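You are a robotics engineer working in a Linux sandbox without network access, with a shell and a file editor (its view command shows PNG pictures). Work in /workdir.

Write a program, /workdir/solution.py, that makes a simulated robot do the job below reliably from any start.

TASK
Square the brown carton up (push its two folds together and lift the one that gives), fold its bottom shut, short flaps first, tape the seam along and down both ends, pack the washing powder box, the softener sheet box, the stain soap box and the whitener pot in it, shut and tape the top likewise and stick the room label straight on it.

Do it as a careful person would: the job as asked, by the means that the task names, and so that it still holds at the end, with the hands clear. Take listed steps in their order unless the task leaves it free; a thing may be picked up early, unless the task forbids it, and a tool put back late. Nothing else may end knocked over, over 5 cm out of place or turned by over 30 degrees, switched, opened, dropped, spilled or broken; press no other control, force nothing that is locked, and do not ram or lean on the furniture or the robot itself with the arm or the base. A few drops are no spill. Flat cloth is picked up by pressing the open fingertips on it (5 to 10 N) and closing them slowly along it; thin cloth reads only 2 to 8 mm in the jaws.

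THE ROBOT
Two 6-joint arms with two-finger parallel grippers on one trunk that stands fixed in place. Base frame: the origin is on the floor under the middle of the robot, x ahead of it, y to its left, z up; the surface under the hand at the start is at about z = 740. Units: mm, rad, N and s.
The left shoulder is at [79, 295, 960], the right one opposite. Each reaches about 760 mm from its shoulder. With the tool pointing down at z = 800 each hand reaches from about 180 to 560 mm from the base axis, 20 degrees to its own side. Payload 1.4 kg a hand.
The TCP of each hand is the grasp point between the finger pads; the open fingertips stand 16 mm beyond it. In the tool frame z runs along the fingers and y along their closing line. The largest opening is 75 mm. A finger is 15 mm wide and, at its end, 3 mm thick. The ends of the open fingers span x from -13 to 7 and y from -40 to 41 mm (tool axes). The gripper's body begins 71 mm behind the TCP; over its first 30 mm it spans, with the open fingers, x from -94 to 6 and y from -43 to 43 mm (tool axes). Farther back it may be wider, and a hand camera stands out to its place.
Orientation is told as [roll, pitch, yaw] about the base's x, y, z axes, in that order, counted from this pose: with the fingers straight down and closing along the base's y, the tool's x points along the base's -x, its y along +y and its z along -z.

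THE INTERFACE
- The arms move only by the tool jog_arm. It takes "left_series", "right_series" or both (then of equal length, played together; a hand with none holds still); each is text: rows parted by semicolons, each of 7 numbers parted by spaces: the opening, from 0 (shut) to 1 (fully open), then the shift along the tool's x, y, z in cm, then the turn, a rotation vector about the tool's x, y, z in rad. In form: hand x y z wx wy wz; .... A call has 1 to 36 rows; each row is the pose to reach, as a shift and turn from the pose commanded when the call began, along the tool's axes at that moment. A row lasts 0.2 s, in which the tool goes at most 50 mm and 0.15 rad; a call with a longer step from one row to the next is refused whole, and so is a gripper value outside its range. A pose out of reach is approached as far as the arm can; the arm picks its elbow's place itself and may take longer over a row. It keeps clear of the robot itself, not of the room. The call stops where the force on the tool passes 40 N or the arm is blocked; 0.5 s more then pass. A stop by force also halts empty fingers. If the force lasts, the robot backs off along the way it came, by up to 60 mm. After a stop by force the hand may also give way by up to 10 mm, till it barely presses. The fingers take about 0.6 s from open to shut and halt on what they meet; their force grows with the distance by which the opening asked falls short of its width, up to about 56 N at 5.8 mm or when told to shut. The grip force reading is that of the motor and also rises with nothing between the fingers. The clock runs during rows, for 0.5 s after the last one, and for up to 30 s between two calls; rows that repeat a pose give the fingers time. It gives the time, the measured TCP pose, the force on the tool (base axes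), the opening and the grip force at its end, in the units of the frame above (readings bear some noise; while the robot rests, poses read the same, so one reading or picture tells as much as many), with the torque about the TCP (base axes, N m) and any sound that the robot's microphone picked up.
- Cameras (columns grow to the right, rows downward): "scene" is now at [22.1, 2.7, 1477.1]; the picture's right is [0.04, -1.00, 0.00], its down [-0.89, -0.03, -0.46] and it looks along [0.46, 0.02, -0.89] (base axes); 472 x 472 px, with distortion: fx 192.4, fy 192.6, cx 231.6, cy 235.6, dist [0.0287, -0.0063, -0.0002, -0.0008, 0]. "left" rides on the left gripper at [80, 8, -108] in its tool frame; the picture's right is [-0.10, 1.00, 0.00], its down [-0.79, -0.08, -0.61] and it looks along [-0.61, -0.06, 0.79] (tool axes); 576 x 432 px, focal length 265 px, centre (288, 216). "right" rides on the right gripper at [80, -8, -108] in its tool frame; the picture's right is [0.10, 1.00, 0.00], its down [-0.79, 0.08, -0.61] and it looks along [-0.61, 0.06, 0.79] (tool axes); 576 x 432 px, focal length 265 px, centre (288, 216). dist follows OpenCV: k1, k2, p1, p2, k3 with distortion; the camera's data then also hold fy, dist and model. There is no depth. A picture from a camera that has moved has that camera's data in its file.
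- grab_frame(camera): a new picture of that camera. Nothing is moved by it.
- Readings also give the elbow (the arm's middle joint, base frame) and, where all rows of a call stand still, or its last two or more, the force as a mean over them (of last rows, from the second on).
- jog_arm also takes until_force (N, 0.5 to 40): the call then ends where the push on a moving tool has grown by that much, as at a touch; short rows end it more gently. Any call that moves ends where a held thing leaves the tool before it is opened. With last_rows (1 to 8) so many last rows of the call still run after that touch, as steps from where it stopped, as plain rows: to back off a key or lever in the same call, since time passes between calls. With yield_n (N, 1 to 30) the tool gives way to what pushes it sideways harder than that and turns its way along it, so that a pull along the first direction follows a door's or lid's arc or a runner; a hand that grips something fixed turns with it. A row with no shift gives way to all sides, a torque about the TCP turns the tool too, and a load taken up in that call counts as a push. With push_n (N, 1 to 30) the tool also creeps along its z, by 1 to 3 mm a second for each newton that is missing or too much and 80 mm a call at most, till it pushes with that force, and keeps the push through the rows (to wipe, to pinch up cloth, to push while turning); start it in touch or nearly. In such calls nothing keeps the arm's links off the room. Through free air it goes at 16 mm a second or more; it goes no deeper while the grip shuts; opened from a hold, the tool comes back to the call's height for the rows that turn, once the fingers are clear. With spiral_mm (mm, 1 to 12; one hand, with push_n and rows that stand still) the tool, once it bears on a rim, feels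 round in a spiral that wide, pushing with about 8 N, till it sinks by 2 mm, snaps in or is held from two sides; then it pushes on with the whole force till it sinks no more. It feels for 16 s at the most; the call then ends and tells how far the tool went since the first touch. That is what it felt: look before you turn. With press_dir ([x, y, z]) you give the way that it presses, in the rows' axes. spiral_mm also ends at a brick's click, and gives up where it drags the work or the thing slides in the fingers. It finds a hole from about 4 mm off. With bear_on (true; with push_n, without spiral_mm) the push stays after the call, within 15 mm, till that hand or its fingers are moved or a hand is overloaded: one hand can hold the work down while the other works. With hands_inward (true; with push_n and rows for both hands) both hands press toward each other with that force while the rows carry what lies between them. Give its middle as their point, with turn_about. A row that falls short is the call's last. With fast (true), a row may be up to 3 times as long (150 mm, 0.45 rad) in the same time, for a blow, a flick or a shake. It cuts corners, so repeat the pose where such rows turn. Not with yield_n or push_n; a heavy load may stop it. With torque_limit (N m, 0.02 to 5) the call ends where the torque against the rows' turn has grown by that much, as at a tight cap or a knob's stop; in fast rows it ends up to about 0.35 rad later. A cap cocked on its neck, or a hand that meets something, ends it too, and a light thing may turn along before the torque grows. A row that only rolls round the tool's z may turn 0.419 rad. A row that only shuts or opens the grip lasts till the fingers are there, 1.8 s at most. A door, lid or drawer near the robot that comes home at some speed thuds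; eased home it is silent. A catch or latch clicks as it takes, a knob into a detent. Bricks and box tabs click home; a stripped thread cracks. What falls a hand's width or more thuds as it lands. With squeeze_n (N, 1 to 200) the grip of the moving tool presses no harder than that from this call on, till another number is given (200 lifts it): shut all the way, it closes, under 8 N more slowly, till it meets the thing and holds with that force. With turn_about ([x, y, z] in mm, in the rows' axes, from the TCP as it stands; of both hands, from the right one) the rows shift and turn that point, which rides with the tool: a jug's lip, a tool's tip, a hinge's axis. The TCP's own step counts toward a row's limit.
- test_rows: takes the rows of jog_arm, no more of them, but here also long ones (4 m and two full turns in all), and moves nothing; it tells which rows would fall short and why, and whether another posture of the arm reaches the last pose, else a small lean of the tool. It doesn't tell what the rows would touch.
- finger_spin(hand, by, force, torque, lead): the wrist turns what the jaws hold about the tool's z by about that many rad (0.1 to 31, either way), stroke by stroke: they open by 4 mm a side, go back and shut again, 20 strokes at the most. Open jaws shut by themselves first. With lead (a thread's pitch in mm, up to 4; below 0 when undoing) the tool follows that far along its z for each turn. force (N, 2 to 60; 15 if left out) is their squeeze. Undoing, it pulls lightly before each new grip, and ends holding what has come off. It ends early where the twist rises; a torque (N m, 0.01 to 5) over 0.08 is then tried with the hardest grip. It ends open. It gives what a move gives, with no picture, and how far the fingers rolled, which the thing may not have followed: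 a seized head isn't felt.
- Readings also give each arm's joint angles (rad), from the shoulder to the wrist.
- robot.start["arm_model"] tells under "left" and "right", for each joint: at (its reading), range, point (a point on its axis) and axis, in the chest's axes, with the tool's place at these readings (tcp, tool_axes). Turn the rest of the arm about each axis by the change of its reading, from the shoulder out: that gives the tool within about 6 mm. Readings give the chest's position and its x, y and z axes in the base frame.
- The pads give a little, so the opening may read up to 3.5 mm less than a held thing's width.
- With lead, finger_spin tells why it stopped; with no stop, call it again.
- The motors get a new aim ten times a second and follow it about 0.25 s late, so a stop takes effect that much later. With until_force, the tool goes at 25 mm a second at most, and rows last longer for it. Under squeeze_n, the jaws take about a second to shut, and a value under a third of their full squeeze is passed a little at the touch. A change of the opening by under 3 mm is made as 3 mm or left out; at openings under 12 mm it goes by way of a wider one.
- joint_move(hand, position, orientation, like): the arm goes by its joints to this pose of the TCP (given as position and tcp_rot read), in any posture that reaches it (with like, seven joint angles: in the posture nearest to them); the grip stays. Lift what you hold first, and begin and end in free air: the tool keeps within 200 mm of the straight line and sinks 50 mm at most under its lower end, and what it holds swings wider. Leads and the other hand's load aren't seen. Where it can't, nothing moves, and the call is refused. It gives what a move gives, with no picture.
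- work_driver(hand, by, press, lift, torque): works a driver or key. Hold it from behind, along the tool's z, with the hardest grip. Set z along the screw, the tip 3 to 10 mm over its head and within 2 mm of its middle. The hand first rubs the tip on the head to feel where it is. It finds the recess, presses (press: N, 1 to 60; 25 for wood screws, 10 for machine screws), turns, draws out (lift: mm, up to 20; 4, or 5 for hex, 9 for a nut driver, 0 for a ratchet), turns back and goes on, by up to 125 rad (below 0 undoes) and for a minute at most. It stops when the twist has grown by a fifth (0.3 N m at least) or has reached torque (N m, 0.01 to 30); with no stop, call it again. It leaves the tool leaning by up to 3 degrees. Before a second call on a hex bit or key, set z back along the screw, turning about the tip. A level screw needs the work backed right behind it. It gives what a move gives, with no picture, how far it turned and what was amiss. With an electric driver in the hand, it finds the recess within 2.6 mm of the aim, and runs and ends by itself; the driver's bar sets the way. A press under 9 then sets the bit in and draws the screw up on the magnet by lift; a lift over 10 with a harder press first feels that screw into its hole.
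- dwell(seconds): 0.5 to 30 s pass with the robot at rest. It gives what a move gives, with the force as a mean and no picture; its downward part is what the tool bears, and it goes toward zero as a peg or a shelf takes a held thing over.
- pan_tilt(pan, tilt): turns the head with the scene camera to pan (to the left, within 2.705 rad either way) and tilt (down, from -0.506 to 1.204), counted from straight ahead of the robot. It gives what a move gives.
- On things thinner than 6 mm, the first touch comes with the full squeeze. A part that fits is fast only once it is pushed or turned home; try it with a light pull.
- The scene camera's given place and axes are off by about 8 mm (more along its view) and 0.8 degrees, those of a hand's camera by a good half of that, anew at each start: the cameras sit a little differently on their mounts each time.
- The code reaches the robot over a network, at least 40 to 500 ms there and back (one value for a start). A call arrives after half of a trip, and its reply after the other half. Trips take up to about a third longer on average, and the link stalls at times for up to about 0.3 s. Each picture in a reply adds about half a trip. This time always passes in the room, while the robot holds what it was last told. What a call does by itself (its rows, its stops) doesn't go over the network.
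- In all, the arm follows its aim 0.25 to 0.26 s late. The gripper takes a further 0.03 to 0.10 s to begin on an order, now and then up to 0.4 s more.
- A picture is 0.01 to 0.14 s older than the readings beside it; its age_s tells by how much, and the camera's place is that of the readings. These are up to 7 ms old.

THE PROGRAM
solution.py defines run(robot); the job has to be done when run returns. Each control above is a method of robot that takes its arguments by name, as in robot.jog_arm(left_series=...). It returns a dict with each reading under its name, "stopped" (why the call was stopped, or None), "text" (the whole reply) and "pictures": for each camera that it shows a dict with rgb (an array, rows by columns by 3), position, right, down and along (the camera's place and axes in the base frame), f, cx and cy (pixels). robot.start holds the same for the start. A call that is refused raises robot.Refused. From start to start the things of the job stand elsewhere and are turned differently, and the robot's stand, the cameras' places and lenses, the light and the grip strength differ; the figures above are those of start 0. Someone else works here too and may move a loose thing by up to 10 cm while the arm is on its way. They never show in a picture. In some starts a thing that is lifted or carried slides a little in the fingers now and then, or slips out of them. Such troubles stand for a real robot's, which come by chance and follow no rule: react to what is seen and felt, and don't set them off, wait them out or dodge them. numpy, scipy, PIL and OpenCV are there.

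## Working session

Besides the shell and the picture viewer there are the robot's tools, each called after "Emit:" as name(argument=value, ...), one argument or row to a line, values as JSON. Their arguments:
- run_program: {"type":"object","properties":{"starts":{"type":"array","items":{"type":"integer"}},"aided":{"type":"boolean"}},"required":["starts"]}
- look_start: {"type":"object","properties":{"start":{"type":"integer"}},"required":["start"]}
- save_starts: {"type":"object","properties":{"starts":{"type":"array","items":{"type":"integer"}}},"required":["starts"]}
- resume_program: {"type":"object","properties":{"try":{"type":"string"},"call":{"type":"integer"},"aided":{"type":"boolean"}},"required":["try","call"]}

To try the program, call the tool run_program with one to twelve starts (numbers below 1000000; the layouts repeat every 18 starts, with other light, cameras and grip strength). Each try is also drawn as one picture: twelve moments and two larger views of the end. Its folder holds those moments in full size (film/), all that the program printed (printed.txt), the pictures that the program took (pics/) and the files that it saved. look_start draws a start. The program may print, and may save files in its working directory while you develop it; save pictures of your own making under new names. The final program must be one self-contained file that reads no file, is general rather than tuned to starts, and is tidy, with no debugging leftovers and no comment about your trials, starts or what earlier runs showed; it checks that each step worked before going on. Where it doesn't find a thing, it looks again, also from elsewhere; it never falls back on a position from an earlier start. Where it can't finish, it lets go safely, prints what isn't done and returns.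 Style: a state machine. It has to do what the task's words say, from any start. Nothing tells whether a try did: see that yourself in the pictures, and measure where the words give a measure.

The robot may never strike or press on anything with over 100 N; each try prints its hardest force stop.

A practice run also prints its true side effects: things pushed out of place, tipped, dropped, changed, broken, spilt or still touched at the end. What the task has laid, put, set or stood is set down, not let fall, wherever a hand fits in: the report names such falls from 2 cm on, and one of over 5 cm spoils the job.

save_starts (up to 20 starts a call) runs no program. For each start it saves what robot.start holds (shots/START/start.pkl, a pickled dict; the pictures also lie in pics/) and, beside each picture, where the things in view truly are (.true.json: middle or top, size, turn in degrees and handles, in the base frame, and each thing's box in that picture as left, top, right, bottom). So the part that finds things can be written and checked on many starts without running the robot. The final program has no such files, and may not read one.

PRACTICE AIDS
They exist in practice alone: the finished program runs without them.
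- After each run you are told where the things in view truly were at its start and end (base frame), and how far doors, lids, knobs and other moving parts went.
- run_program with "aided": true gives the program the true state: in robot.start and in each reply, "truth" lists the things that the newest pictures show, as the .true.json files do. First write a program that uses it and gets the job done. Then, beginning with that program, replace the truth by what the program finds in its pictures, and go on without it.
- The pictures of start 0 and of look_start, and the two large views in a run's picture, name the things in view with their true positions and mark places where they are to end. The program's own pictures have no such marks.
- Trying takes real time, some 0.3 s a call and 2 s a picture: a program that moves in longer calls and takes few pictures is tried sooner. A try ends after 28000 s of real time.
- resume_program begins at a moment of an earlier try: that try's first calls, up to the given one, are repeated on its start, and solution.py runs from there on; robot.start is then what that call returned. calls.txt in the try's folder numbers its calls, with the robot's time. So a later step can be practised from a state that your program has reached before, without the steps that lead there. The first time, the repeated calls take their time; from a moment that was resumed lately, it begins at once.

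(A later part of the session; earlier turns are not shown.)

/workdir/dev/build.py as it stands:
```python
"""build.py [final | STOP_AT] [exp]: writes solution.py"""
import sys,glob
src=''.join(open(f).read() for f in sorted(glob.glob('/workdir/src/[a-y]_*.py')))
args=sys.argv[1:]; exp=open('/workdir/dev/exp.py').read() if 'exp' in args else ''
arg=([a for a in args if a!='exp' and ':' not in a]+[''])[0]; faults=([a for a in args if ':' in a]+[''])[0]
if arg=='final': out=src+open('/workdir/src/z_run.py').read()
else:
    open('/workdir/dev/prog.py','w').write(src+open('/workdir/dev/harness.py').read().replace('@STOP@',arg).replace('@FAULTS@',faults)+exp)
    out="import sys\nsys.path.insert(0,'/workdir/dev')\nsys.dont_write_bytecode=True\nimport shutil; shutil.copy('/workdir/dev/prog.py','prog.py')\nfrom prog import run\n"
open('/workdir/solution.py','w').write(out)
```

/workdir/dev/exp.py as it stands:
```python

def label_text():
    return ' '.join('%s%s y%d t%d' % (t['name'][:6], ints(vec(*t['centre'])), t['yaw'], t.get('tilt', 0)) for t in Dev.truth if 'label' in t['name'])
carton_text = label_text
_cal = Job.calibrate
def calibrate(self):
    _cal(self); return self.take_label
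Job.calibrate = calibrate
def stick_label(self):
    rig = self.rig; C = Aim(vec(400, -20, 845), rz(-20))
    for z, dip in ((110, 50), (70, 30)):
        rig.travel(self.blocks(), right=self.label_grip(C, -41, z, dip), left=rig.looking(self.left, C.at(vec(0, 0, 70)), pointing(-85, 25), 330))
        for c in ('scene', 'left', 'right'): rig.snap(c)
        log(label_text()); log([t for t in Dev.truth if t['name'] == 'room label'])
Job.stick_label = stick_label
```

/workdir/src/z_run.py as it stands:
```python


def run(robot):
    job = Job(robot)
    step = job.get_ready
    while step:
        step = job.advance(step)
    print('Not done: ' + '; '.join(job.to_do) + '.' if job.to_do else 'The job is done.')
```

```bash
cd /workdir && python dev/build.py final && wc -l solution.py && cat tmp/ends.py && ls runs | tail -5
```

```text
2382 solution.py
import sys,glob,json,cv2,numpy as np
ims=[]
for r in sorted(glob.glob('/workdir/runs/%s_start*'%sys.argv[1])):
    f=sorted(glob.glob(r+'/pics/*scene.png'),key=lambda s:int(s.split('/')[-1].split('_')[0]))[-1]
    im=cv2.imread(f); c=cv2.resize(im[190:280,190:280],None,fx=3.5,fy=3.5,interpolation=cv2.INTER_CUBIC)
    cv2.putText(c,r.split('start')[1],(4,16),0,.55,(0,0,255),2); ims.append(c)
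while len(ims)%4: ims.append(ims[0]*0)
cv2.imwrite('/workdir/tmp/o.png',np.vstack([np.hstack(ims[i:i+4]) for i in range(0,len(ims),4)]))
133_start47
133_start48
133_start49
133_start51
133_start52
```

Emit:
run_program(
  starts=[54,55,56,57,58,60,61,62,64,68,70,71],
)

```text
start 54: the program ran to its end; ended at 1010 s after 474 calls; force stops 0; side effects: none; picture: runs/134_start54/film.png
truly, at the start (base frame, mm): brown carton middle [308.0, -19.0, 742.0], turned -90.0 degrees; washing powder box middle [401.0, 391.0, 760.0], turned 145.0 degrees; brown carton inside top [266.0, -19.0, 818.0], turned -90.0 degrees; softener sheet box middle [352.0, 321.0, 757.0], turned 145.0 degrees; stain soap box middle [335.0, 222.0, 757.0], turned 145.0 degrees; whitener pot middle [264.0, 271.0, 764.0], turned 145.0 degrees; room label middle [550.0, -365.0, 815.0], turned -108.0 degrees; brown carton left bottom flap middle [226.0, 17.0, 748.0], turned to 0.0 degrees (shut 90.0, open 0.0); brown carton left wall middle [308.0, 16.0, 748.0], turned to 2.0 degrees (shut 90.0, open 0.0); brown carton front bottom flap middle [222.0, -18.0, 742.0], turned to 0.0 degrees (shut 90.0, open 0.0); brown carton left top flap middle [391.0, 16.0, 748.0], turned to 0.0 degrees (shut 90.0, open 0.0); brown carton front top flap middle [395.0, -19.0, 742.0], turned to 0.0 degrees (shut 90.0, open 0.0); brown carton back wall middle [307.0, -169.0, 751.0], turned to 178.0 degrees (shut 90.0, open 0.0); brown carton back bottom flap middle [221.0, -168.0, 751.0], turned to 0.0 degrees (shut 90.0, open 0.0); goods tray middle [350.0, 319.0, 746.0], turned 145.0 degrees; brown carton back top flap middle [394.0, -169.0, 751.0], turned to 0.0 degrees (shut 90.0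, open 0.0)
truly, at the end (base frame, mm): brown carton middle [423.0, 67.0, 790.0], turned -17.0 degrees; washing powder box middle [402.0, 32.0, 764.0], turned 163.0 degrees; brown carton inside top [400.0, -6.0, 748.0], turned -17.0 degrees; softener sheet box middle [381.0, -34.0, 759.0], turned 163.0 degrees; stain soap box middle [335.0, 222.0, 757.0], turned 145.0 degrees; whitener pot middle [264.0, 271.0, 764.0], turned 145.0 degrees; room label middle [550.0, -365.0, 815.0], turned -108.0 degrees; red tape gun middle [326.0, -420.0, 769.0], turned 59.0 degrees; goods tray middle [350.0, 319.0, 746.0], turned 145.0 degrees; label feeder middle [575.0, -373.0, 777.0], turned -108.0 degrees; brown carton back top flap middle [381.0, -80.0, 876.0], turned to 1.2 degrees (shut 90.0, open 0.0)
truly, parts that move: brown carton left bottom flap turns from 90 (shut) to 0 (open) degrees: 0 at the start, -18.8 to 160.5 on the way, 90.1 at the end; brown carton left wall turns from 90 (shut) to 0 (open) degrees: 2 at the start, 2 to 135 on the way, 88.6 at the end; brown carton front bottom flap turns from 90 (shut) to 0 (open) degrees: 0 at the start, -14.3 to 90.7 on the way, 90.4 at the end; brown carton left top flap turns from 90 (shut) to 0 (open) degrees: 0 at the start, -99.2 to 0.4 on the way, -55.9 at the end; brown carton front top flap turns from 90 (shut) to 0 (open) degrees: 0 at the start, -2.2 to 3.2 on the way, -0.6 at the end; brown carton back wall turns from 90 (shut) to 0 (open) degrees: 178 at the start, 45 to 178 on the way, 91.4 at the end; brown carton back bottom flap turns from 90 (shut) to 0 (open) degrees: 0 at the start, -1.7 to 90.5 on the way, 90.3 at the end; brown carton back top flap turns from 90 (shut) to 0 (open) degrees: 0 at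 the start, 0 to 3.4 on the way, 1.2 at the end
pick_good: the stain soap box is not where it was
pick_good: the stain soap box is not where it was
pick_good: the stain soap box is not where it was
pick_good: the stain soap box is not where it was
pick_good: the stain soap box is not where it was
pick_good: the stain soap box is not where it was
pick_good: the stain soap box is not where it was
Not done: packing the four goods; shutting its top; taping its top; sticking the label on straight.

start 55: the program ran to its end; ended at 1291 s after 720 calls; force stops 0; side effects: none; picture: runs/134_start55/film.png
truly, at the start (base frame, mm): washing powder box middle [496.0, 240.0, 760.0], turned -41.0 degrees; brown carton inside top [380.0, -67.0, 818.0], turned -83.0 degrees; softener sheet box middle [551.0, 305.0, 757.0], turned -41.0 degrees; stain soap box middle [577.0, 402.0, 757.0], turned -41.0 degrees; whitener pot middle [643.0, 346.0, 764.0], turned -41.0 degrees; room label middle [680.0, -435.0, 815.0], turned -94.0 degrees; brown carton left bottom flap middle [336.0, -37.0, 748.0], turned to 0.0 degrees (shut 90.0, open 0.0); brown carton front bottom flap middle [337.0, -72.0, 742.0], turned to 0.0 degrees (shut 90.0, open 0.0); brown carton left wall middle [418.0, -27.0, 748.0], turned to 2.0 degrees (shut 90.0, open 0.0); brown carton back bottom flap middle [355.0, -221.0, 751.0], turned to 0.0 degrees (shut 90.0, open 0.0); brown carton back wall middle [441.0, -210.0, 751.0], turned to 178.0 degrees (shut 90.0, open 0.0); brown carton left top flap middle [499.0, -16.0, 748.0], turned to 0.0 degrees (shut 90.0, open 0.0); brown carton front top flap middle [508.0, -50.0, 742.0], turned to 0.0 degrees (shut 90.0, open 0.0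); brown carton back top flap middle [527.0, -199.0, 751.0], turned to 0.0 degrees (shut 90.0, open 0.0); goods tray middle [553.0, 307.0, 746.0], turned -41.0 degrees
truly, at the end (base frame, mm): brown carton middle [418.0, 83.0, 790.0], turned -16.0 degrees; washing powder box middle [393.0, 47.0, 763.0], turned -15.0 degrees; brown carton inside top [396.0, 9.0, 748.0], turned -16.0 degrees; softener sheet box middle [375.0, -21.0, 759.0], turned -16.0 degrees; stain soap box middle [372.0, -14.0, 785.0], turned -107.0 degrees; whitener pot middle [389.0, 50.0, 799.0], turned -55.0 degrees; room label middle [402.0, 40.0, 840.0], turned -107.0 degrees; red tape gun middle [454.0, -472.0, 769.0], turned 4.0 degrees
truly, parts that move: brown carton left bottom flap turns from 90 (shut) to 0 (open) degrees: 0 at the start, -19.2 to 149.3 on the way, 89.7 at the end; brown carton front bottom flap turns from 90 (shut) to 0 (open) degrees: 0 at the start, -14.9 to 90.5 on the way, 90 at the end; brown carton left wall turns from 90 (shut) to 0 (open) degrees: 2 at the start, 2 to 135 on the way, 89.7 at the end; brown carton back bottom flap turns from 90 (shut) to 0 (open) degrees: 0 at the start, -1.8 to 90.5 on the way, 90 at the end; brown carton back wall turns from 90 (shut) to 0 (open) degrees: 178 at the start, 45 to 178 on the way, 90.3 at the end; brown carton left top flap turns from 90 (shut) to 0 (open) degrees: 0 at the start, -98.6 to 100.3 on the way, 90 at the end; brown carton front top flap turns from 90 (shut) to 0 (open) degrees: 0 at the start, -3.2 to 90.3 on the way, 90.3 at the end; brown carton back top flap turns from 90 (shut) to 0 (open) degrees: 0 at the start, 0 to 90.3 on the way, 90.2 at the end
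pick_good: a finger came down on the softener sheet box
The job is done.

start 56: the program ran to its end; ended at 1212 s after 685 calls; force stops 0; side effects: none; picture: runs/134_start56/film.png
truly, at the start (base frame, mm): brown carton middle [336.0, -58.0, 742.0], turned -65.0 degrees; washing powder box middle [423.0, 281.0, 760.0], turned 121.0 degrees; brown carton inside top [298.0, -75.0, 818.0], turned -65.0 degrees; softener sheet box middle [350.0, 237.0, 757.0], turned 121.0 degrees; stain soap box middle [294.0, 154.0, 757.0], turned 121.0 degrees; whitener pot middle [250.0, 227.0, 764.0], turned 121.0 degrees; room label middle [631.0, -426.0, 815.0], turned -95.0 degrees; goods tray middle [347.0, 236.0, 746.0], turned 121.0 degrees; brown carton left bottom flap middle [247.0, -60.0, 748.0], turned to 0.0 degrees (shut 90.0, open 0.0); brown carton left top flap middle [396.0, 9.0, 748.0], turned to 0.0 degrees (shut 90.0, open 0.0); brown carton left wall middle [321.0, -26.0, 748.0], turned to 2.0 degrees (shut 90.0, open 0.0); brown carton front bottom flap middle [258.0, -94.0, 742.0], turned to 0.0 degrees (shut 90.0, open 0.0); brown carton front top flap middle [414.0, -22.0, 742.0], turned to 0.0 degrees (shut 90.0, open 0.0); brown carton back bottom flap middle [321.0, -230.0, 751.0], turned to 0.0 degrees (shut 90.0, open 0.0); brown carton back wall middle [399.0, -194.0, 751.0], turned to 178.0 degrees (shut 90.0, open 0.0); brown carton back top flap middle [477.0, -158.0, 751.0], turned to 0.0 degrees (shut 90.0, open 0.0)
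truly, at the end (base frame, mm): brown carton middle [398.0, 60.0, 790.0], turned -17.0 degrees; washing powder box middle [375.0, 25.0, 763.0], turned 163.0 degrees; brown carton inside top [376.0, -14.0, 748.0], turned -17.0 degrees; softener sheet box middle [353.0, -40.0, 759.0], turned 162.0 degrees; stain soap box middle [358.0, -41.0, 785.0], turned 74.0 degrees; whitener pot middle [378.0, 23.0, 799.0], turned 167.0 degrees; room label middle [382.0, 12.0, 840.0], turned -107.0 degrees; red tape gun middle [367.0, -472.0, 769.0], turned 15.0 degrees; goods tray middle [348.0, 238.0, 746.0], turned 121.0 degrees
truly, parts that move: brown carton left bottom flap turns from 90 (shut) to 0 (open) degrees: 0 at the start, -18.8 to 144.8 on the way, 89.7 at the end; brown carton left top flap turns from 90 (shut) to 0 (open) degrees: 0 at the start, -96.4 to 115.8 on the way, 90 at the end; brown carton left wall turns from 90 (shut) to 0 (open) degrees: 2 at the start, 2 to 135 on the way, 89.4 at the end; brown carton front bottom flap turns from 90 (shut) to 0 (open) degrees: 0 at the start, -19.6 to 90.4 on the way, 90 at the end; brown carton front top flap turns from 90 (shut) to 0 (open) degrees: 0 at the start, -0.8 to 90.4 on the way, 90.3 at the end; brown carton back bottom flap turns from 90 (shut) to 0 (open) degrees: 0 at the start, -1.6 to 90.4 on the way, 90 at the end; brown carton back wall turns from 90 (shut) to 0 (open) degrees: 178 at the start, 45 to 178 on the way, 90.6 at the end; brown carton back top flap turns from 90 (shut) to 0 (open) degrees: 0 at the start, -0.2 to 90.5 on the way, 90.2 at the end
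The job is done.

start 57: the program ran to its end; ended at 912 s after 447 calls; force stops 0; side effects: none; picture: runs/134_start57/film.png
truly, at the start (base frame, mm): washing powder box middle [410.0, 239.0, 760.0], turned 102.0 degrees; brown carton inside top [335.0, -33.0, 818.0], turned -86.0 degrees; softener sheet box middle [327.0, 221.0, 757.0], turned 102.0 degrees; stain soap box middle [247.0, 159.0, 757.0], turned 102.0 degrees; whitener pot middle [229.0, 243.0, 764.0], turned 102.0 degrees; room label middle [620.0, -360.0, 815.0], turned -88.0 degrees; brown carton back bottom flap middle [300.0, -186.0, 751.0], turned to 0.0 degrees (shut 90.0, open 0.0); brown carton back wall middle [386.0, -180.0, 751.0], turned to 178.0 degrees (shut 90.0, open 0.0); brown carton front bottom flap middle [291.0, -36.0, 742.0], turned to 0.0 degrees (shut 90.0, open 0.0); brown carton left bottom flap middle [293.0, -1.0, 748.0], turned to 0.0 degrees (shut 90.0, open 0.0); brown carton left wall middle [375.0, 4.0, 748.0], turned to 2.0 degrees (shut 90.0, open 0.0); brown carton back top flap middle [473.0, -175.0, 751.0], turned to 0.0 degrees (shut 90.0, open 0.0); brown carton front top flap middle [463.0, -25.0, 742.0], turned to 0.0 degrees (shut 90.0, open 0.0); brown carton left top flap middle [457.0, 9.0, 748.0], turned to 0.0 degrees (shut 90.0, open 0.0); red tape gun middle [395.0, -366.0, 769.0], turned -12.0 degrees; goods tray middle [324.0, 220.0, 746.0], turned 102.0 degrees
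truly, at the end (base frame, mm): brown carton middle [431.0, 67.0, 790.0], turned -17.0 degrees; washing powder box middle [412.0, 30.0, 763.0], turned 163.0 degrees; brown carton inside top [409.0, -7.0, 748.0], turned -17.0 degrees; softener sheet box middle [394.0, -40.0, 760.0], turned 163.0 degrees; stain soap box middle [247.0, 159.0, 757.0], turned 102.0 degrees; whitener pot middle [229.0, 243.0, 764.0], turned 102.0 degrees; room label middle [620.0, -360.0, 815.0], turned -88.0 degrees; red tape gun middle [400.0, -467.0, 769.0], turned 58.0 degrees; goods tray middle [324.0, 220.0, 746.0], turned 102.0 degrees; brown carton back top flap middle [393.0, -81.0, 876.0], turned to 1.2 degrees (shut 90.0, open 0.0)
truly, parts that move: brown carton back bottom flap turns from 90 (shut) to 0 (open) degrees: 0 at the start, -1.3 to 90.4 on the way, 90.2 at the end; brown carton back wall turns from 90 (shut) to 0 (open) degrees: 178 at the start, 45 to 178 on the way, 92.4 at the end; brown carton front bottom flap turns from 90 (shut) to 0 (open) degrees: 0 at the start, -13.5 to 90.4 on the way, 90.2 at the end; brown carton left bottom flap turns from 90 (shut) to 0 (open) degrees: 0 at the start, -18.8 to 153 on the way, 89.9 at the end; brown carton left wall turns from 90 (shut) to 0 (open) degrees: 2 at the start, 2 to 135 on the way, 87.6 at the end; brown carton back top flap turns from 90 (shut) to 0 (open) degrees: 0 at the start, 0 to 5.1 on the way, 1.2 at the end; brown carton front top flap turns from 90 (shut) to 0 (open) degrees: 0 at the start, -3.6 to 2.5 on the way, -0.7 at the end; brown carton left top flap turns from 90 (shut) to 0 (open) degrees: 0 at the start, -99.3 to 0.5 on the way, -56.7 at the end
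pick_good: the stain soap box is out of reach
pick_good: the stain soap box is out of reach
pick_good: the stain soap box is out of reach
pick_good: the stain soap box is out of reach
pick_good: the stain soap box is out of reach
pick_good: the stain soap box is out of reach
pick_good: the stain soap box is out of reach
Not done: packing the four goods; shutting its top; taping its top; sticking the label on straight.

start 58: the program ran to its end; ended at 1292 s after 699 calls; force stops 0; side effects: none; picture: runs/134_start58/film.png
truly, at the start (base frame, mm): brown carton middle [338.0, -48.0, 742.0], turned -110.0 degrees; washing powder box middle [328.0, 229.0, 760.0], turned 9.0 degrees; brown carton inside top [299.0, -34.0, 818.0], turned -110.0 degrees; softener sheet box middle [315.0, 313.0, 757.0], turned 9.0 degrees; stain soap box middle [259.0, 397.0, 757.0], turned 9.0 degrees; whitener pot middle [344.0, 410.0, 764.0], turned 9.0 degrees; room label middle [580.0, -457.0, 815.0], turned -79.0 degrees; brown carton left wall middle [350.0, -15.0, 748.0], turned to 2.0 degrees (shut 90.0, open 0.0); brown carton back wall middle [287.0, -189.0, 751.0], turned to 178.0 degrees (shut 90.0, open 0.0); brown carton front bottom flap middle [257.0, -19.0, 742.0], turned to 0.0 degrees (shut 90.0, open 0.0); brown carton left bottom flap middle [273.0, 13.0, 748.0], turned to 0.0 degrees (shut 90.0, open 0.0); brown carton front top flap middle [419.0, -78.0, 742.0], turned to 0.0 degrees (shut 90.0, open 0.0); brown carton left top flap middle [428.0, -43.0, 748.0], turned to 0.0 degrees (shut 90.0, open 0.0); brown carton back bottom flap middle [206.0, -160.0, 751.0], turned to 0.0 degrees (shut 90.0, open 0.0); brown carton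 back top flap middle [368.0, -219.0, 751.0], turned to 0.0 degrees (shut 90.0, open 0.0); goods tray middle [315.0, 316.0, 746.0], turned 9.0 degrees
truly, at the end (base frame, mm): brown carton middle [420.0, 49.0, 790.0], turned -23.0 degrees; washing powder box middle [393.0, 17.0, 763.0], turned -24.0 degrees; softener sheet box middle [364.0, -47.0, 759.0], turned -26.0 degrees; stain soap box middle [363.0, -43.0, 785.0], turned 63.0 degrees; whitener pot middle [392.0, 17.0, 799.0], turned -3.0 degrees; room label middle [403.0, 3.0, 840.0], turned -115.0 degrees; red tape gun middle [346.0, -449.0, 769.0], turned -9.0 degrees; goods tray middle [314.0, 316.0, 746.0], turned 8.0 degrees; label feeder middle [606.0, -452.0, 777.0], turned -79.0 degrees
truly, parts that move: brown carton left wall turns from 90 (shut) to 0 (open) degrees: 2 at the start, 2 to 135 on the way, 88.1 at the end; brown carton back wall turns from 90 (shut) to 0 (open) degrees: 178 at the start, 45 to 178 on the way, 91.9 at the end; brown carton front bottom flap turns from 90 (shut) to 0 (open) degrees: 0 at the start, -13.9 to 90.4 on the way, 90 at the end; brown carton left bottom flap turns from 90 (shut) to 0 (open) degrees: 0 at the start, -18.1 to 151.7 on the way, 89.7 at the end; brown carton front top flap turns from 90 (shut) to 0 (open) degrees: 0 at the start, -1.5 to 90.4 on the way, 90.3 at the end; brown carton left top flap turns from 90 (shut) to 0 (open) degrees: 0 at the start, -100.7 to 100.2 on the way, 90 at the end; brown carton back bottom flap turns from 90 (shut) to 0 (open) degrees: 0 at the start, -2 to 90.4 on the way, 90 at the end; brown carton back top flap turns from 90 (shut) to 0 (open) degrees: 0 at the start, -0.1 to 90.4 on the way, 90.3 at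 the end
pick_good: the washing powder box is not in the hand
The job is done.

start 60: the program ran to its end; ended at 1460 s after 760 calls; force stops 0; side effects: none; picture: runs/134_start60/film.png
truly, at the start (base frame, mm): brown carton middle [427.0, 5.0, 742.0], turned -79.0 degrees; washing powder box middle [561.0, 439.0, 760.0], turned 159.0 degrees; brown carton inside top [386.0, -3.0, 818.0], turned -79.0 degrees; softener sheet box middle [530.0, 360.0, 757.0], turned 159.0 degrees; stain soap box middle [537.0, 259.0, 757.0], turned 159.0 degrees; whitener pot middle [457.0, 290.0, 764.0], turned 159.0 degrees; room label middle [658.0, -393.0, 815.0], turned -113.0 degrees; brown carton front bottom flap middle [343.0, -12.0, 742.0], turned to 0.0 degrees (shut 90.0, open 0.0); brown carton left bottom flap middle [340.0, 23.0, 748.0], turned to 0.0 degrees (shut 90.0, open 0.0); brown carton back bottom flap middle [373.0, -159.0, 751.0], turned to 0.0 degrees (shut 90.0, open 0.0); brown carton left wall middle [420.0, 40.0, 748.0], turned to 2.0 degrees (shut 90.0, open 0.0); brown carton back wall middle [457.0, -142.0, 751.0], turned to 178.0 degrees (shut 90.0, open 0.0); brown carton left top flap middle [501.0, 56.0, 748.0], turned to 0.0 degrees (shut 90.0, open 0.0); brown carton front top flap middle [512.0, 23.0, 742.0], turned to 0.0 degrees (shut 90.0, open 0.0); brown carton back top flap middle [542.0, -124.0, 751.0], turned to 0.0 degrees (shut 90.0, open 0.0); red tape gun middle [399.0, -333.0, 769.0], turned 8.0 degrees
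truly, at the end (base frame, mm): brown carton middle [433.0, 66.0, 790.0], turned -20.0 degrees; washing powder box middle [413.0, 33.0, 763.0], turned 159.0 degrees; brown carton inside top [407.0, -6.0, 748.0], turned -20.0 degrees; softener sheet box middle [389.0, -38.0, 760.0], turned 159.0 degrees; stain soap box middle [388.0, -39.0, 786.0], turned -110.0 degrees; whitener pot middle [411.0, 27.0, 799.0], turned 157.0 degrees; room label middle [423.0, 18.0, 840.0], turned -112.0 degrees; red tape gun middle [397.0, -334.0, 769.0], turned 8.0 degrees; goods tray middle [529.0, 357.0, 746.0], turned 159.0 degrees
truly, parts that move: brown carton front bottom flap turns from 90 (shut) to 0 (open) degrees: 0 at the start, -13.8 to 90.5 on the way, 90 at the end; brown carton left bottom flap turns from 90 (shut) to 0 (open) degrees: 0 at the start, -18.6 to 147.2 on the way, 89.7 at the end; brown carton back bottom flap turns from 90 (shut) to 0 (open) degrees: 0 at the start, -1.7 to 90.5 on the way, 90 at the end; brown carton left wall turns from 90 (shut) to 0 (open) degrees: 2 at the start, 2 to 135 on the way, 89 at the end; brown carton back wall turns from 90 (shut) to 0 (open) degrees: 178 at the start, 45 to 178 on the way, 91 at the end; brown carton left top flap turns from 90 (shut) to 0 (open) degrees: 0 at the start, -100.9 to 120.6 on the way, 90 at the end; brown carton front top flap turns from 90 (shut) to 0 (open) degrees: 0 at the start, -2 to 90.4 on the way, 90.3 at the end; brown carton back top flap turns from 90 (shut) to 0 (open) degrees: 0 at the start, 0 to 90.3 on the way, 90.2 at the end
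pick_good: the stain soap box is out of reach
pick_good: the stain soap box is out of reach
pick_good: the stain soap box is out of reach
pick_good: the stain soap box is out of reach
take_label: the label is not to be seen
The job is done.

start 61: the program ran to its end; ended at 1510 s after 698 calls; force stops 0; side effects: none; picture: runs/134_start61/film.png
truly, at the start (base frame, mm): brown carton middle [410.0, -59.0, 742.0], turned -76.0 degrees; washing powder box middle [344.0, 316.0, 760.0], turned -125.0 degrees; brown carton inside top [369.0, -69.0, 818.0], turned -76.0 degrees; softener sheet box middle [413.0, 267.0, 757.0], turned -125.0 degrees; stain soap box middle [512.0, 249.0, 757.0], turned -125.0 degrees; whitener pot middle [463.0, 179.0, 764.0], turned -125.0 degrees; room label middle [641.0, -505.0, 815.0], turned -79.0 degrees; brown carton front bottom flap middle [326.0, -79.0, 742.0], turned to 0.0 degrees (shut 90.0, open 0.0); brown carton left bottom flap middle [322.0, -44.0, 748.0], turned to 0.0 degrees (shut 90.0, open 0.0); brown carton back bottom flap middle [362.0, -225.0, 751.0], turned to 0.0 degrees (shut 90.0, open 0.0); brown carton left wall middle [402.0, -25.0, 748.0], turned to 2.0 degrees (shut 90.0, open 0.0); brown carton back wall middle [446.0, -204.0, 751.0], turned to 178.0 degrees (shut 90.0, open 0.0); brown carton left top flap middle [482.0, -5.0, 748.0], turned to 0.0 degrees (shut 90.0, open 0.0); brown carton front top flap middle [494.0, -38.0, 742.0], turned to 0.0 degrees (shut 90.0, open 0.0); brown carton back top flap middle [530.0, -184.0, 751.0], turned to 0.0 degrees (shut 90.0, open 0.0); goods tray middle [416.0, 265.0, 746.0], turned -125.0 degrees
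truly, at the end (base frame, mm): brown carton middle [429.0, 58.0, 790.0], turned -23.0 degrees; washing powder box middle [407.0, 24.0, 763.0], turned 154.0 degrees; brown carton inside top [399.0, -13.0, 748.0], turned -23.0 degrees; softener sheet box middle [388.0, -45.0, 760.0], turned 156.0 degrees; stain soap box middle [387.0, -42.0, 786.0], turned -116.0 degrees; whitener pot middle [403.0, 22.0, 799.0], turned -129.0 degrees; room label middle [415.0, 16.0, 840.0], turned -115.0 degrees; red tape gun middle [413.0, -403.0, 769.0], turned -6.0 degrees; goods tray middle [416.0, 265.0, 746.0], turned -125.0 degrees
truly, parts that move: brown carton front bottom flap turns from 90 (shut) to 0 (open) degrees: 0 at the start, -13.6 to 90.6 on the way, 90 at the end; brown carton left bottom flap turns from 90 (shut) to 0 (open) degrees: 0 at the start, -19.3 to 153.2 on the way, 89.7 at the end; brown carton back bottom flap turns from 90 (shut) to 0 (open) degrees: 0 at the start, -1.5 to 90.5 on the way, 90 at the end; brown carton left wall turns from 90 (shut) to 0 (open) degrees: 2 at the start, 2 to 135 on the way, 88.9 at the end; brown carton back wall turns from 90 (shut) to 0 (open) degrees: 178 at the start, 45 to 178 on the way, 91.1 at the end; brown carton left top flap turns from 90 (shut) to 0 (open) degrees: 0 at the start, -100 to 118.6 on the way, 90 at the end; brown carton front top flap turns from 90 (shut) to 0 (open) degrees: 0 at the start, -2.8 to 90.4 on the way, 90.3 at the end; brown carton back top flap turns from 90 (shut) to 0 (open) degrees: 0 at the start, 0 to 90.5 on the way, 90.2 at the end
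pick_good: the stain soap box is not to be seen
The job is done.

start 62: the program ran to its end; ended at 1230 s after 706 calls; force stops 1, the hardest at 44 N; side effects: none; picture: runs/134_start62/film.png
truly, at the start (base frame, mm): brown carton middle [295.0, 4.0, 742.0], turned -113.0 degrees; washing powder box middle [421.0, 340.0, 760.0], turned 116.0 degrees; brown carton inside top [256.0, 20.0, 818.0], turned -113.0 degrees; softener sheet box middle [344.0, 303.0, 757.0], turned 116.0 degrees; stain soap box middle [281.0, 224.0, 757.0], turned 116.0 degrees; whitener pot middle [244.0, 301.0, 764.0], turned 116.0 degrees; room label middle [549.0, -405.0, 815.0], turned -91.0 degrees; goods tray middle [341.0, 301.0, 746.0], turned 116.0 degrees; brown carton back wall middle [236.0, -134.0, 751.0], turned to 178.0 degrees (shut 90.0, open 0.0); brown carton left wall middle [309.0, 36.0, 748.0], turned to 2.0 degrees (shut 90.0, open 0.0); brown carton back bottom flap middle [157.0, -100.0, 751.0], turned to 0.0 degrees (shut 90.0, open 0.0); brown carton front bottom flap middle [216.0, 37.0, 742.0], turned to 0.0 degrees (shut 90.0, open 0.0); brown carton left bottom flap middle [233.0, 68.0, 748.0], turned to 0.0 degrees (shut 90.0, open 0.0); brown carton back top flap middle [316.0, -168.0, 751.0], turned to 0.0 degrees (shut 90.0, open 0.0); brown carton front top flap middle [375.0, -30.0, 742.0], turned to 0.0 degrees (shut 90.0, open 0.0); brown carton left top flap middle [385.0, 4.0, 748.0], turned to 0.0 degrees (shut 90.0, open 0.0)
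truly, at the end (base frame, mm): brown carton middle [412.0, 50.0, 790.0], turned -25.0 degrees; washing powder box middle [387.0, 17.0, 763.0], turned 154.0 degrees; brown carton inside top [379.0, -19.0, 748.0], turned -25.0 degrees; softener sheet box middle [354.0, -48.0, 759.0], turned 159.0 degrees; stain soap box middle [360.0, -47.0, 785.0], turned 69.0 degrees; whitener pot middle [388.0, 15.0, 799.0], turned 169.0 degrees; room label middle [394.0, 8.0, 840.0], turned -116.0 degrees; red tape gun middle [321.0, -406.0, 769.0], turned 5.0 degrees; goods tray middle [342.0, 301.0, 746.0], turned 116.0 degrees; label feeder middle [575.0, -405.0, 777.0], turned -91.0 degrees
truly, parts that move: brown carton back wall turns from 90 (shut) to 0 (open) degrees: 178 at the start, 45 to 178 on the way, 92.5 at the end; brown carton left wall turns from 90 (shut) to 0 (open) degrees: 2 at the start, 2 to 135 on the way, 87.5 at the end; brown carton back bottom flap turns from 90 (shut) to 0 (open) degrees: 0 at the start, -2.6 to 90.4 on the way, 90 at the end; brown carton front bottom flap turns from 90 (shut) to 0 (open) degrees: 0 at the start, -13.5 to 90.4 on the way, 90 at the end; brown carton left bottom flap turns from 90 (shut) to 0 (open) degrees: 0 at the start, -18.5 to 154.2 on the way, 89.7 at the end; brown carton back top flap turns from 90 (shut) to 0 (open) degrees: 0 at the start, 0 to 90.3 on the way, 90.2 at the end; brown carton front top flap turns from 90 (shut) to 0 (open) degrees: 0 at the start, -1.3 to 90.4 on the way, 90.3 at the end; brown carton left top flap turns from 90 (shut) to 0 (open) degrees: 0 at the start, -99.2 to 115.9 on the way, 90 at the end
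open_carton: the arm was stopped: stopped in row 3 (right hand): the force on the tool passed its limit at 44 N (the readings are from after the stop); the commanded pose is now the measured one
pick_good: the stain soap box is not in the hand
The job is done.

start 64: the program ran to its end; ended at 1385 s after 665 calls; force stops 0; side effects: kit label is still touched; picture: runs/134_start64/film.png
truly, at the start (base frame, mm): brown carton middle [440.0, -88.0, 742.0], turned -70.0 degrees; washing powder box middle [458.0, 327.0, 760.0], turned -125.0 degrees; brown carton inside top [401.0, -102.0, 818.0], turned -70.0 degrees; softener sheet box middle [528.0, 278.0, 757.0], turned -125.0 degrees; stain soap box middle [627.0, 260.0, 757.0], turned -125.0 degrees; whitener pot middle [577.0, 190.0, 764.0], turned -125.0 degrees; room label middle [722.0, -501.0, 815.0], turned -92.0 degrees; brown carton left bottom flap middle [351.0, -84.0, 748.0], turned to 0.0 degrees (shut 90.0, open 0.0); brown carton front bottom flap middle [359.0, -118.0, 742.0], turned to 0.0 degrees (shut 90.0, open 0.0); brown carton left wall middle [428.0, -55.0, 748.0], turned to 2.0 degrees (shut 90.0, open 0.0); brown carton back bottom flap middle [412.0, -258.0, 751.0], turned to 0.0 degrees (shut 90.0, open 0.0); brown carton back wall middle [493.0, -228.0, 751.0], turned to 178.0 degrees (shut 90.0, open 0.0); brown carton left top flap middle [505.0, -26.0, 748.0], turned to 0.0 degrees (shut 90.0, open 0.0); brown carton front top flap middle [521.0, -57.0, 742.0], turned to 0.0 degrees (shut 90.0, open 0.0); brown carton back top flap middle [574.0, -198.0, 751.0], turned to 0.0 degrees (shut 90.0, open 0.0); goods tray middle [530.0, 276.0, 746.0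], turned -125.0 degrees
truly, at the end (base frame, mm): brown carton middle [444.0, 48.0, 790.0], turned -30.0 degrees; washing powder box middle [413.0, 19.0, 763.0], turned 150.0 degrees; brown carton inside top [406.0, -19.0, 748.0], turned -30.0 degrees; softener sheet box middle [378.0, -39.0, 759.0], turned 151.0 degrees; stain soap box middle [395.0, -54.0, 784.0], turned -120.0 degrees; whitener pot middle [405.0, 22.0, 799.0], turned -134.0 degrees; room label middle [250.0, -469.0, 936.0], turned -176.0 degrees; red tape gun middle [489.0, -487.0, 769.0], turned 4.0 degrees; goods tray middle [530.0, 276.0, 746.0], turned -125.0 degrees
truly, parts that move: brown carton left bottom flap turns from 90 (shut) to 0 (open) degrees: 0 at the start, -18.3 to 158.6 on the way, 89.7 at the end; brown carton front bottom flap turns from 90 (shut) to 0 (open) degrees: 0 at the start, -13.2 to 90.5 on the way, 90 at the end; brown carton left wall turns from 90 (shut) to 0 (open) degrees: 2 at the start, 2 to 135 on the way, 87.4 at the end; brown carton back bottom flap turns from 90 (shut) to 0 (open) degrees: 0 at the start, -2.6 to 90.5 on the way, 90 at the end; brown carton back wall turns from 90 (shut) to 0 (open) degrees: 178 at the start, 45 to 178 on the way, 92.6 at the end; brown carton left top flap turns from 90 (shut) to 0 (open) degrees: 0 at the start, -99.2 to 100.4 on the way, 90 at the end; brown carton front top flap turns from 90 (shut) to 0 (open) degrees: 0 at the start, -1.4 to 90.4 on the way, 90.3 at the end; brown carton back top flap turns from 90 (shut) to 0 (open) degrees: 0 at the start, 0 to 90.4 on the way, 90.3 at the end
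stick_label: something is in the way of a hand
press_label: the label is not on the carton
press_label: the label is not on the carton
press_label: the label is not on the carton
press_label: the label is not on the carton
press_label: the label is not on the carton
press_label: the label is not on the carton
press_label: the label is not on the carton
Not done: sticking the label on straight.

start 68: the program ran to its end; ended at 1206 s after 699 calls; force stops 1, the hardest at 40 N; side effects: kit label is still touched; picture: runs/134_start68/film.png
truly, at the start (base frame, mm): brown carton middle [407.0, -31.0, 742.0], turned -95.0 degrees; washing powder box middle [547.0, 277.0, 760.0], turned 100.0 degrees; brown carton inside top [365.0, -28.0, 818.0], turned -95.0 degrees; softener sheet box middle [463.0, 263.0, 757.0], turned 100.0 degrees; stain soap box middle [381.0, 204.0, 757.0], turned 100.0 degrees; whitener pot middle [366.0, 289.0, 764.0], turned 100.0 degrees; room label middle [619.0, -370.0, 815.0], turned -90.0 degrees; red tape gun middle [416.0, -380.0, 769.0], turned 0.0 degrees; brown carton right bottom flap middle [308.0, -208.0, 744.0], turned to -0.0 degrees (shut 90.0, open 0.0); brown carton right wall middle [390.0, -216.0, 744.0], turned to 2.0 degrees (shut 90.0, open 0.0); brown carton back bottom flap middle [307.0, -173.0, 751.0], turned to 0.0 degrees (shut 90.0, open 0.0); brown carton back wall middle [393.0, -181.0, 751.0], turned to 178.0 degrees (shut 90.0, open 0.0); brown carton back top flap middle [479.0, -188.0, 751.0], turned to 0.0 degrees (shut 90.0, open 0.0); goods tray middle [460.0, 262.0, 746.0], turned 100.0 degrees; label feeder middle [645.0, -370.0, 777.0], turned -90.0 degrees
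truly, at the end (base frame, mm): brown carton middle [438.0, 67.0, 790.0], turned -21.0 degrees; washing powder box middle [418.0, 30.0, 763.0], turned 158.0 degrees; brown carton inside top [410.0, -5.0, 748.0], turned -21.0 degrees; softener sheet box middle [395.0, -35.0, 760.0], turned 161.0 degrees; stain soap box middle [392.0, -32.0, 786.0], turned 71.0 degrees; whitener pot middle [417.0, 32.0, 799.0], turned 94.0 degrees; room label middle [271.0, -449.0, 942.0], turned 139.0 degrees; red tape gun middle [415.0, -378.0, 769.0], turned 0.0 degrees; goods tray middle [460.0, 262.0, 746.0], turned 100.0 degrees
truly, parts that move: brown carton right bottom flap turns from 90 (shut) to 0 (open) degrees: -0 at the start, -0 to 155 on the way, 89.7 at the end; brown carton right wall turns from 90 (shut) to 0 (open) degrees: 2 at the start, 2 to 135 on the way, 88.3 at the end; brown carton back bottom flap turns from 90 (shut) to 0 (open) degrees: 0 at the start, -1.6 to 90.5 on the way, 90 at the end; brown carton back wall turns from 90 (shut) to 0 (open) degrees: 178 at the start, 45 to 178 on the way, 91.7 at the end; brown carton back top flap turns from 90 (shut) to 0 (open) degrees: 0 at the start, 0 to 90.4 on the way, 90.2 at the end; brown carton left bottom flap turns from 90 (shut) to 0 (open) degrees: 0 at the start, -18.6 to 153.1 on the way, 89.7 at the end; brown carton front bottom flap turns from 90 (shut) to 0 (open) degrees: 0 at the start, -14.5 to 90.5 on the way, 90 at the end; brown carton left wall turns from 90 (shut) to 0 (open) degrees: 2 at the start, 2 to 135 on the way, 88.3 at the end
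take_label: the arm was stopped: stopped in row 2 (right hand): the force on the tool passed its limit at 40 N (the readings are from after the stop); the commanded pose is now the measured one
take_label: the label is not to be seen
take_label: the label is not to be seen
take_label: the label is not to be seen
take_label: the label is not to be seen
take_label: the label is not to be seen
take_label: the label is not to be seen
Not done: sticking the label on straight.

start 70: the program ran to its end; ended at 735 s after 249 calls; force stops 0; side effects: none; picture: runs/134_start70/film.png
truly, at the start (base frame, mm): brown carton middle [456.0, -47.0, 742.0], turned -105.0 degrees; washing powder box middle [554.0, 195.0, 760.0], turned 40.0 degrees; brown carton inside top [415.0, -36.0, 818.0], turned -105.0 degrees; softener sheet box middle [499.0, 261.0, 757.0], turned 40.0 degrees; stain soap box middle [408.0, 303.0, 757.0], turned 40.0 degrees; whitener pot middle [474.0, 358.0, 764.0], turned 40.0 degrees; room label middle [721.0, -442.0, 815.0], turned -113.0 degrees; brown carton back bottom flap middle [333.0, -169.0, 751.0], turned to 0.0 degrees (shut 90.0, open 0.0); brown carton front bottom flap middle [373.0, -25.0, 742.0], turned to 0.0 degrees (shut 90.0, open 0.0); brown carton left bottom flap middle [385.0, 8.0, 748.0], turned to 0.0 degrees (shut 90.0, open 0.0); brown carton back wall middle [417.0, -192.0, 751.0], turned to 178.0 degrees (shut 90.0, open 0.0); brown carton left wall middle [465.0, -13.0, 748.0], turned to 2.0 degrees (shut 90.0, open 0.0); brown carton back top flap middle [500.0, -214.0, 751.0], turned to 0.0 degrees (shut 90.0, open 0.0); brown carton front top flap middle [539.0, -70.0, 742.0],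 turned to 0.0 degrees (shut 90.0, open 0.0); brown carton left top flap middle [545.0, -35.0, 748.0], turned to 0.0 degrees (shut 90.0, open 0.0); goods tray middle [497.0, 263.0, 746.0], turned 40.0 degrees
truly, at the end (base frame, mm): washing powder box middle [554.0, 195.0, 760.0], turned 40.0 degrees; brown carton inside top [415.0, -36.0, 818.0], turned -105.0 degrees; softener sheet box middle [499.0, 261.0, 757.0], turned 40.0 degrees; stain soap box middle [408.0, 303.0, 757.0], turned 40.0 degrees; whitener pot middle [474.0, 358.0, 764.0], turned 40.0 degrees; room label middle [721.0, -442.0, 815.0], turned -113.0 degrees; red tape gun middle [474.0, -422.0, 769.0], turned 11.0 degrees; brown carton right bottom flap middle [328.0, -204.0, 744.0], turned to -0.0 degrees (shut 90.0, open 0.0); brown carton right wall middle [408.0, -226.0, 744.0], turned to 2.0 degrees (shut 90.0, open 0.0); brown carton back bottom flap middle [333.0, -169.0, 751.0], turned to 0.0 degrees (shut 90.0, open 0.0); brown carton back wall middle [417.0, -192.0, 751.0], turned to 178.0 degrees (shut 90.0, open 0.0); brown carton right top flap middle [487.0, -247.0, 744.0], turned to -0.0 degrees (shut 90.0, open 0.0); goods tray middle [497.0, 263.0, 746.0], turned 40.0 degrees; brown carton back top flap middle [500.0, -214.0, 751.0], turned to 0.0 degrees (shut 90.0, open 0.0)
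truly, parts that move: brown carton back bottom flap turns from 90 (shut) to 0 (open) degrees: 0 at the start, 0 to 0 on the way, 0 at the end; brown carton front bottom flap turns from 90 (shut) to 0 (open) degrees: 0 at the start, 0 to 0 on the way, 0 at the end; brown carton left bottom flap turns from 90 (shut) to 0 (open) degrees: 0 at the start, 0 to 0 on the way, 0 at the end; brown carton back wall turns from 90 (shut) to 0 (open) degrees: 178 at the start, 178 to 178 on the way, 178 at the end; brown carton left wall turns from 90 (shut) to 0 (open) degrees: 2 at the start, 2 to 2 on the way, 2 at the end; brown carton back top flap turns from 90 (shut) to 0 (open) degrees: 0 at the start, 0 to 0 on the way, 0 at the end; brown carton front top flap turns from 90 (shut) to 0 (open) degrees: 0 at the start, 0 to 0 on the way, 0 at the end; brown carton left top flap turns from 90 (shut) to 0 (open) degrees: 0 at the start, 0 to 0 on the way, 0 at the end
calibrate: the carton is not where it was
calibrate: the carton is not where it was
calibrate: the carton is not where it was
calibrate: the carton is not where it was
calibrate: the carton is not where it was
calibrate: the carton is not where it was
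calibrate: the carton is not where it was
Not done: squaring the carton up; folding its bottom shut; taping its bottom; packing the four goods; shutting its top; taping its top; sticking the label on straight.

start 71: the program ran to its end; ended at 1243 s after 669 calls; force stops 0; side effects: none; picture: runs/134_start71/film.png
truly, at the start (base frame, mm): brown carton middle [430.0, -36.0, 742.0], turned -93.0 degrees; washing powder box middle [553.0, 327.0, 760.0], turned 108.0 degrees; brown carton inside top [388.0, -34.0, 818.0], turned -93.0 degrees; softener sheet box middle [472.0, 300.0, 757.0], turned 108.0 degrees; stain soap box middle [399.0, 230.0, 757.0], turned 108.0 degrees; whitener pot middle [372.0, 312.0, 764.0], turned 108.0 degrees; brown carton back bottom flap middle [337.0, -182.0, 751.0], turned to 0.0 degrees (shut 90.0, open 0.0); brown carton front bottom flap middle [344.0, -32.0, 742.0], turned to 0.0 degrees (shut 90.0, open 0.0); brown carton left bottom flap middle [349.0, 3.0, 748.0], turned to 0.0 degrees (shut 90.0, open 0.0); brown carton back wall middle [423.0, -186.0, 751.0], turned to 178.0 degrees (shut 90.0, open 0.0); brown carton left wall middle [432.0, -1.0, 748.0], turned to 2.0 degrees (shut 90.0, open 0.0); brown carton back top flap middle [509.0, -190.0, 751.0], turned to 0.0 degrees (shut 90.0, open 0.0); brown carton front top flap middle [516.0, -40.0, 742.0], turned to 0.0 degrees (shut 90.0, open 0.0); brown carton left top flap middle [514.0, -5.0, 748.0], turned to 0.0 degrees (shut 90.0, open 0.0); goods tray middle [469.0, 299.0, 746.0], turned 108.0 degrees; red tape gun middle [463.0, -422.0, 769.0], turned 10.0 degrees
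truly, at the end (base frame, mm): brown carton middle [432.0, 45.0, 790.0], turned -21.0 degrees; washing powder box middle [407.0, 11.0, 763.0], turned 159.0 degrees; brown carton inside top [404.0, -27.0, 748.0], turned -21.0 degrees; softener sheet box middle [384.0, -56.0, 760.0], turned 161.0 degrees; stain soap box middle [383.0, -52.0, 786.0], turned 70.0 degrees; whitener pot middle [407.0, 9.0, 799.0], turned 111.0 degrees; room label middle [420.0, -3.0, 840.0], turned -113.0 degrees; red tape gun middle [459.0, -424.0, 769.0], turned 2.0 degrees; goods tray middle [469.0, 299.0, 746.0], turned 108.0 degrees
truly, parts that move: brown carton back bottom flap turns from 90 (shut) to 0 (open) degrees: 0 at the start, -4.2 to 90.5 on the way, 90 at the end; brown carton front bottom flap turns from 90 (shut) to 0 (open) degrees: 0 at the start, -13.5 to 90.5 on the way, 90 at the end; brown carton left bottom flap turns from 90 (shut) to 0 (open) degrees: 0 at the start, -18.8 to 146.4 on the way, 89.7 at the end; brown carton back wall turns from 90 (shut) to 0 (open) degrees: 178 at the start, 45 to 178 on the way, 90.3 at the end; brown carton left wall turns from 90 (shut) to 0 (open) degrees: 2 at the start, 2 to 135 on the way, 89.7 at the end; brown carton back top flap turns from 90 (shut) to 0 (open) degrees: 0 at the start, 0 to 90.3 on the way, 90.3 at the end; brown carton front top flap turns from 90 (shut) to 0 (open) degrees: 0 at the start, -0.8 to 90.3 on the way, 90.3 at the end; brown carton left top flap turns from 90 (shut) to 0 (open) degrees: 0 at the start, -102.3 to 116.3 on the way, 90 at the end
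The job is done.
```

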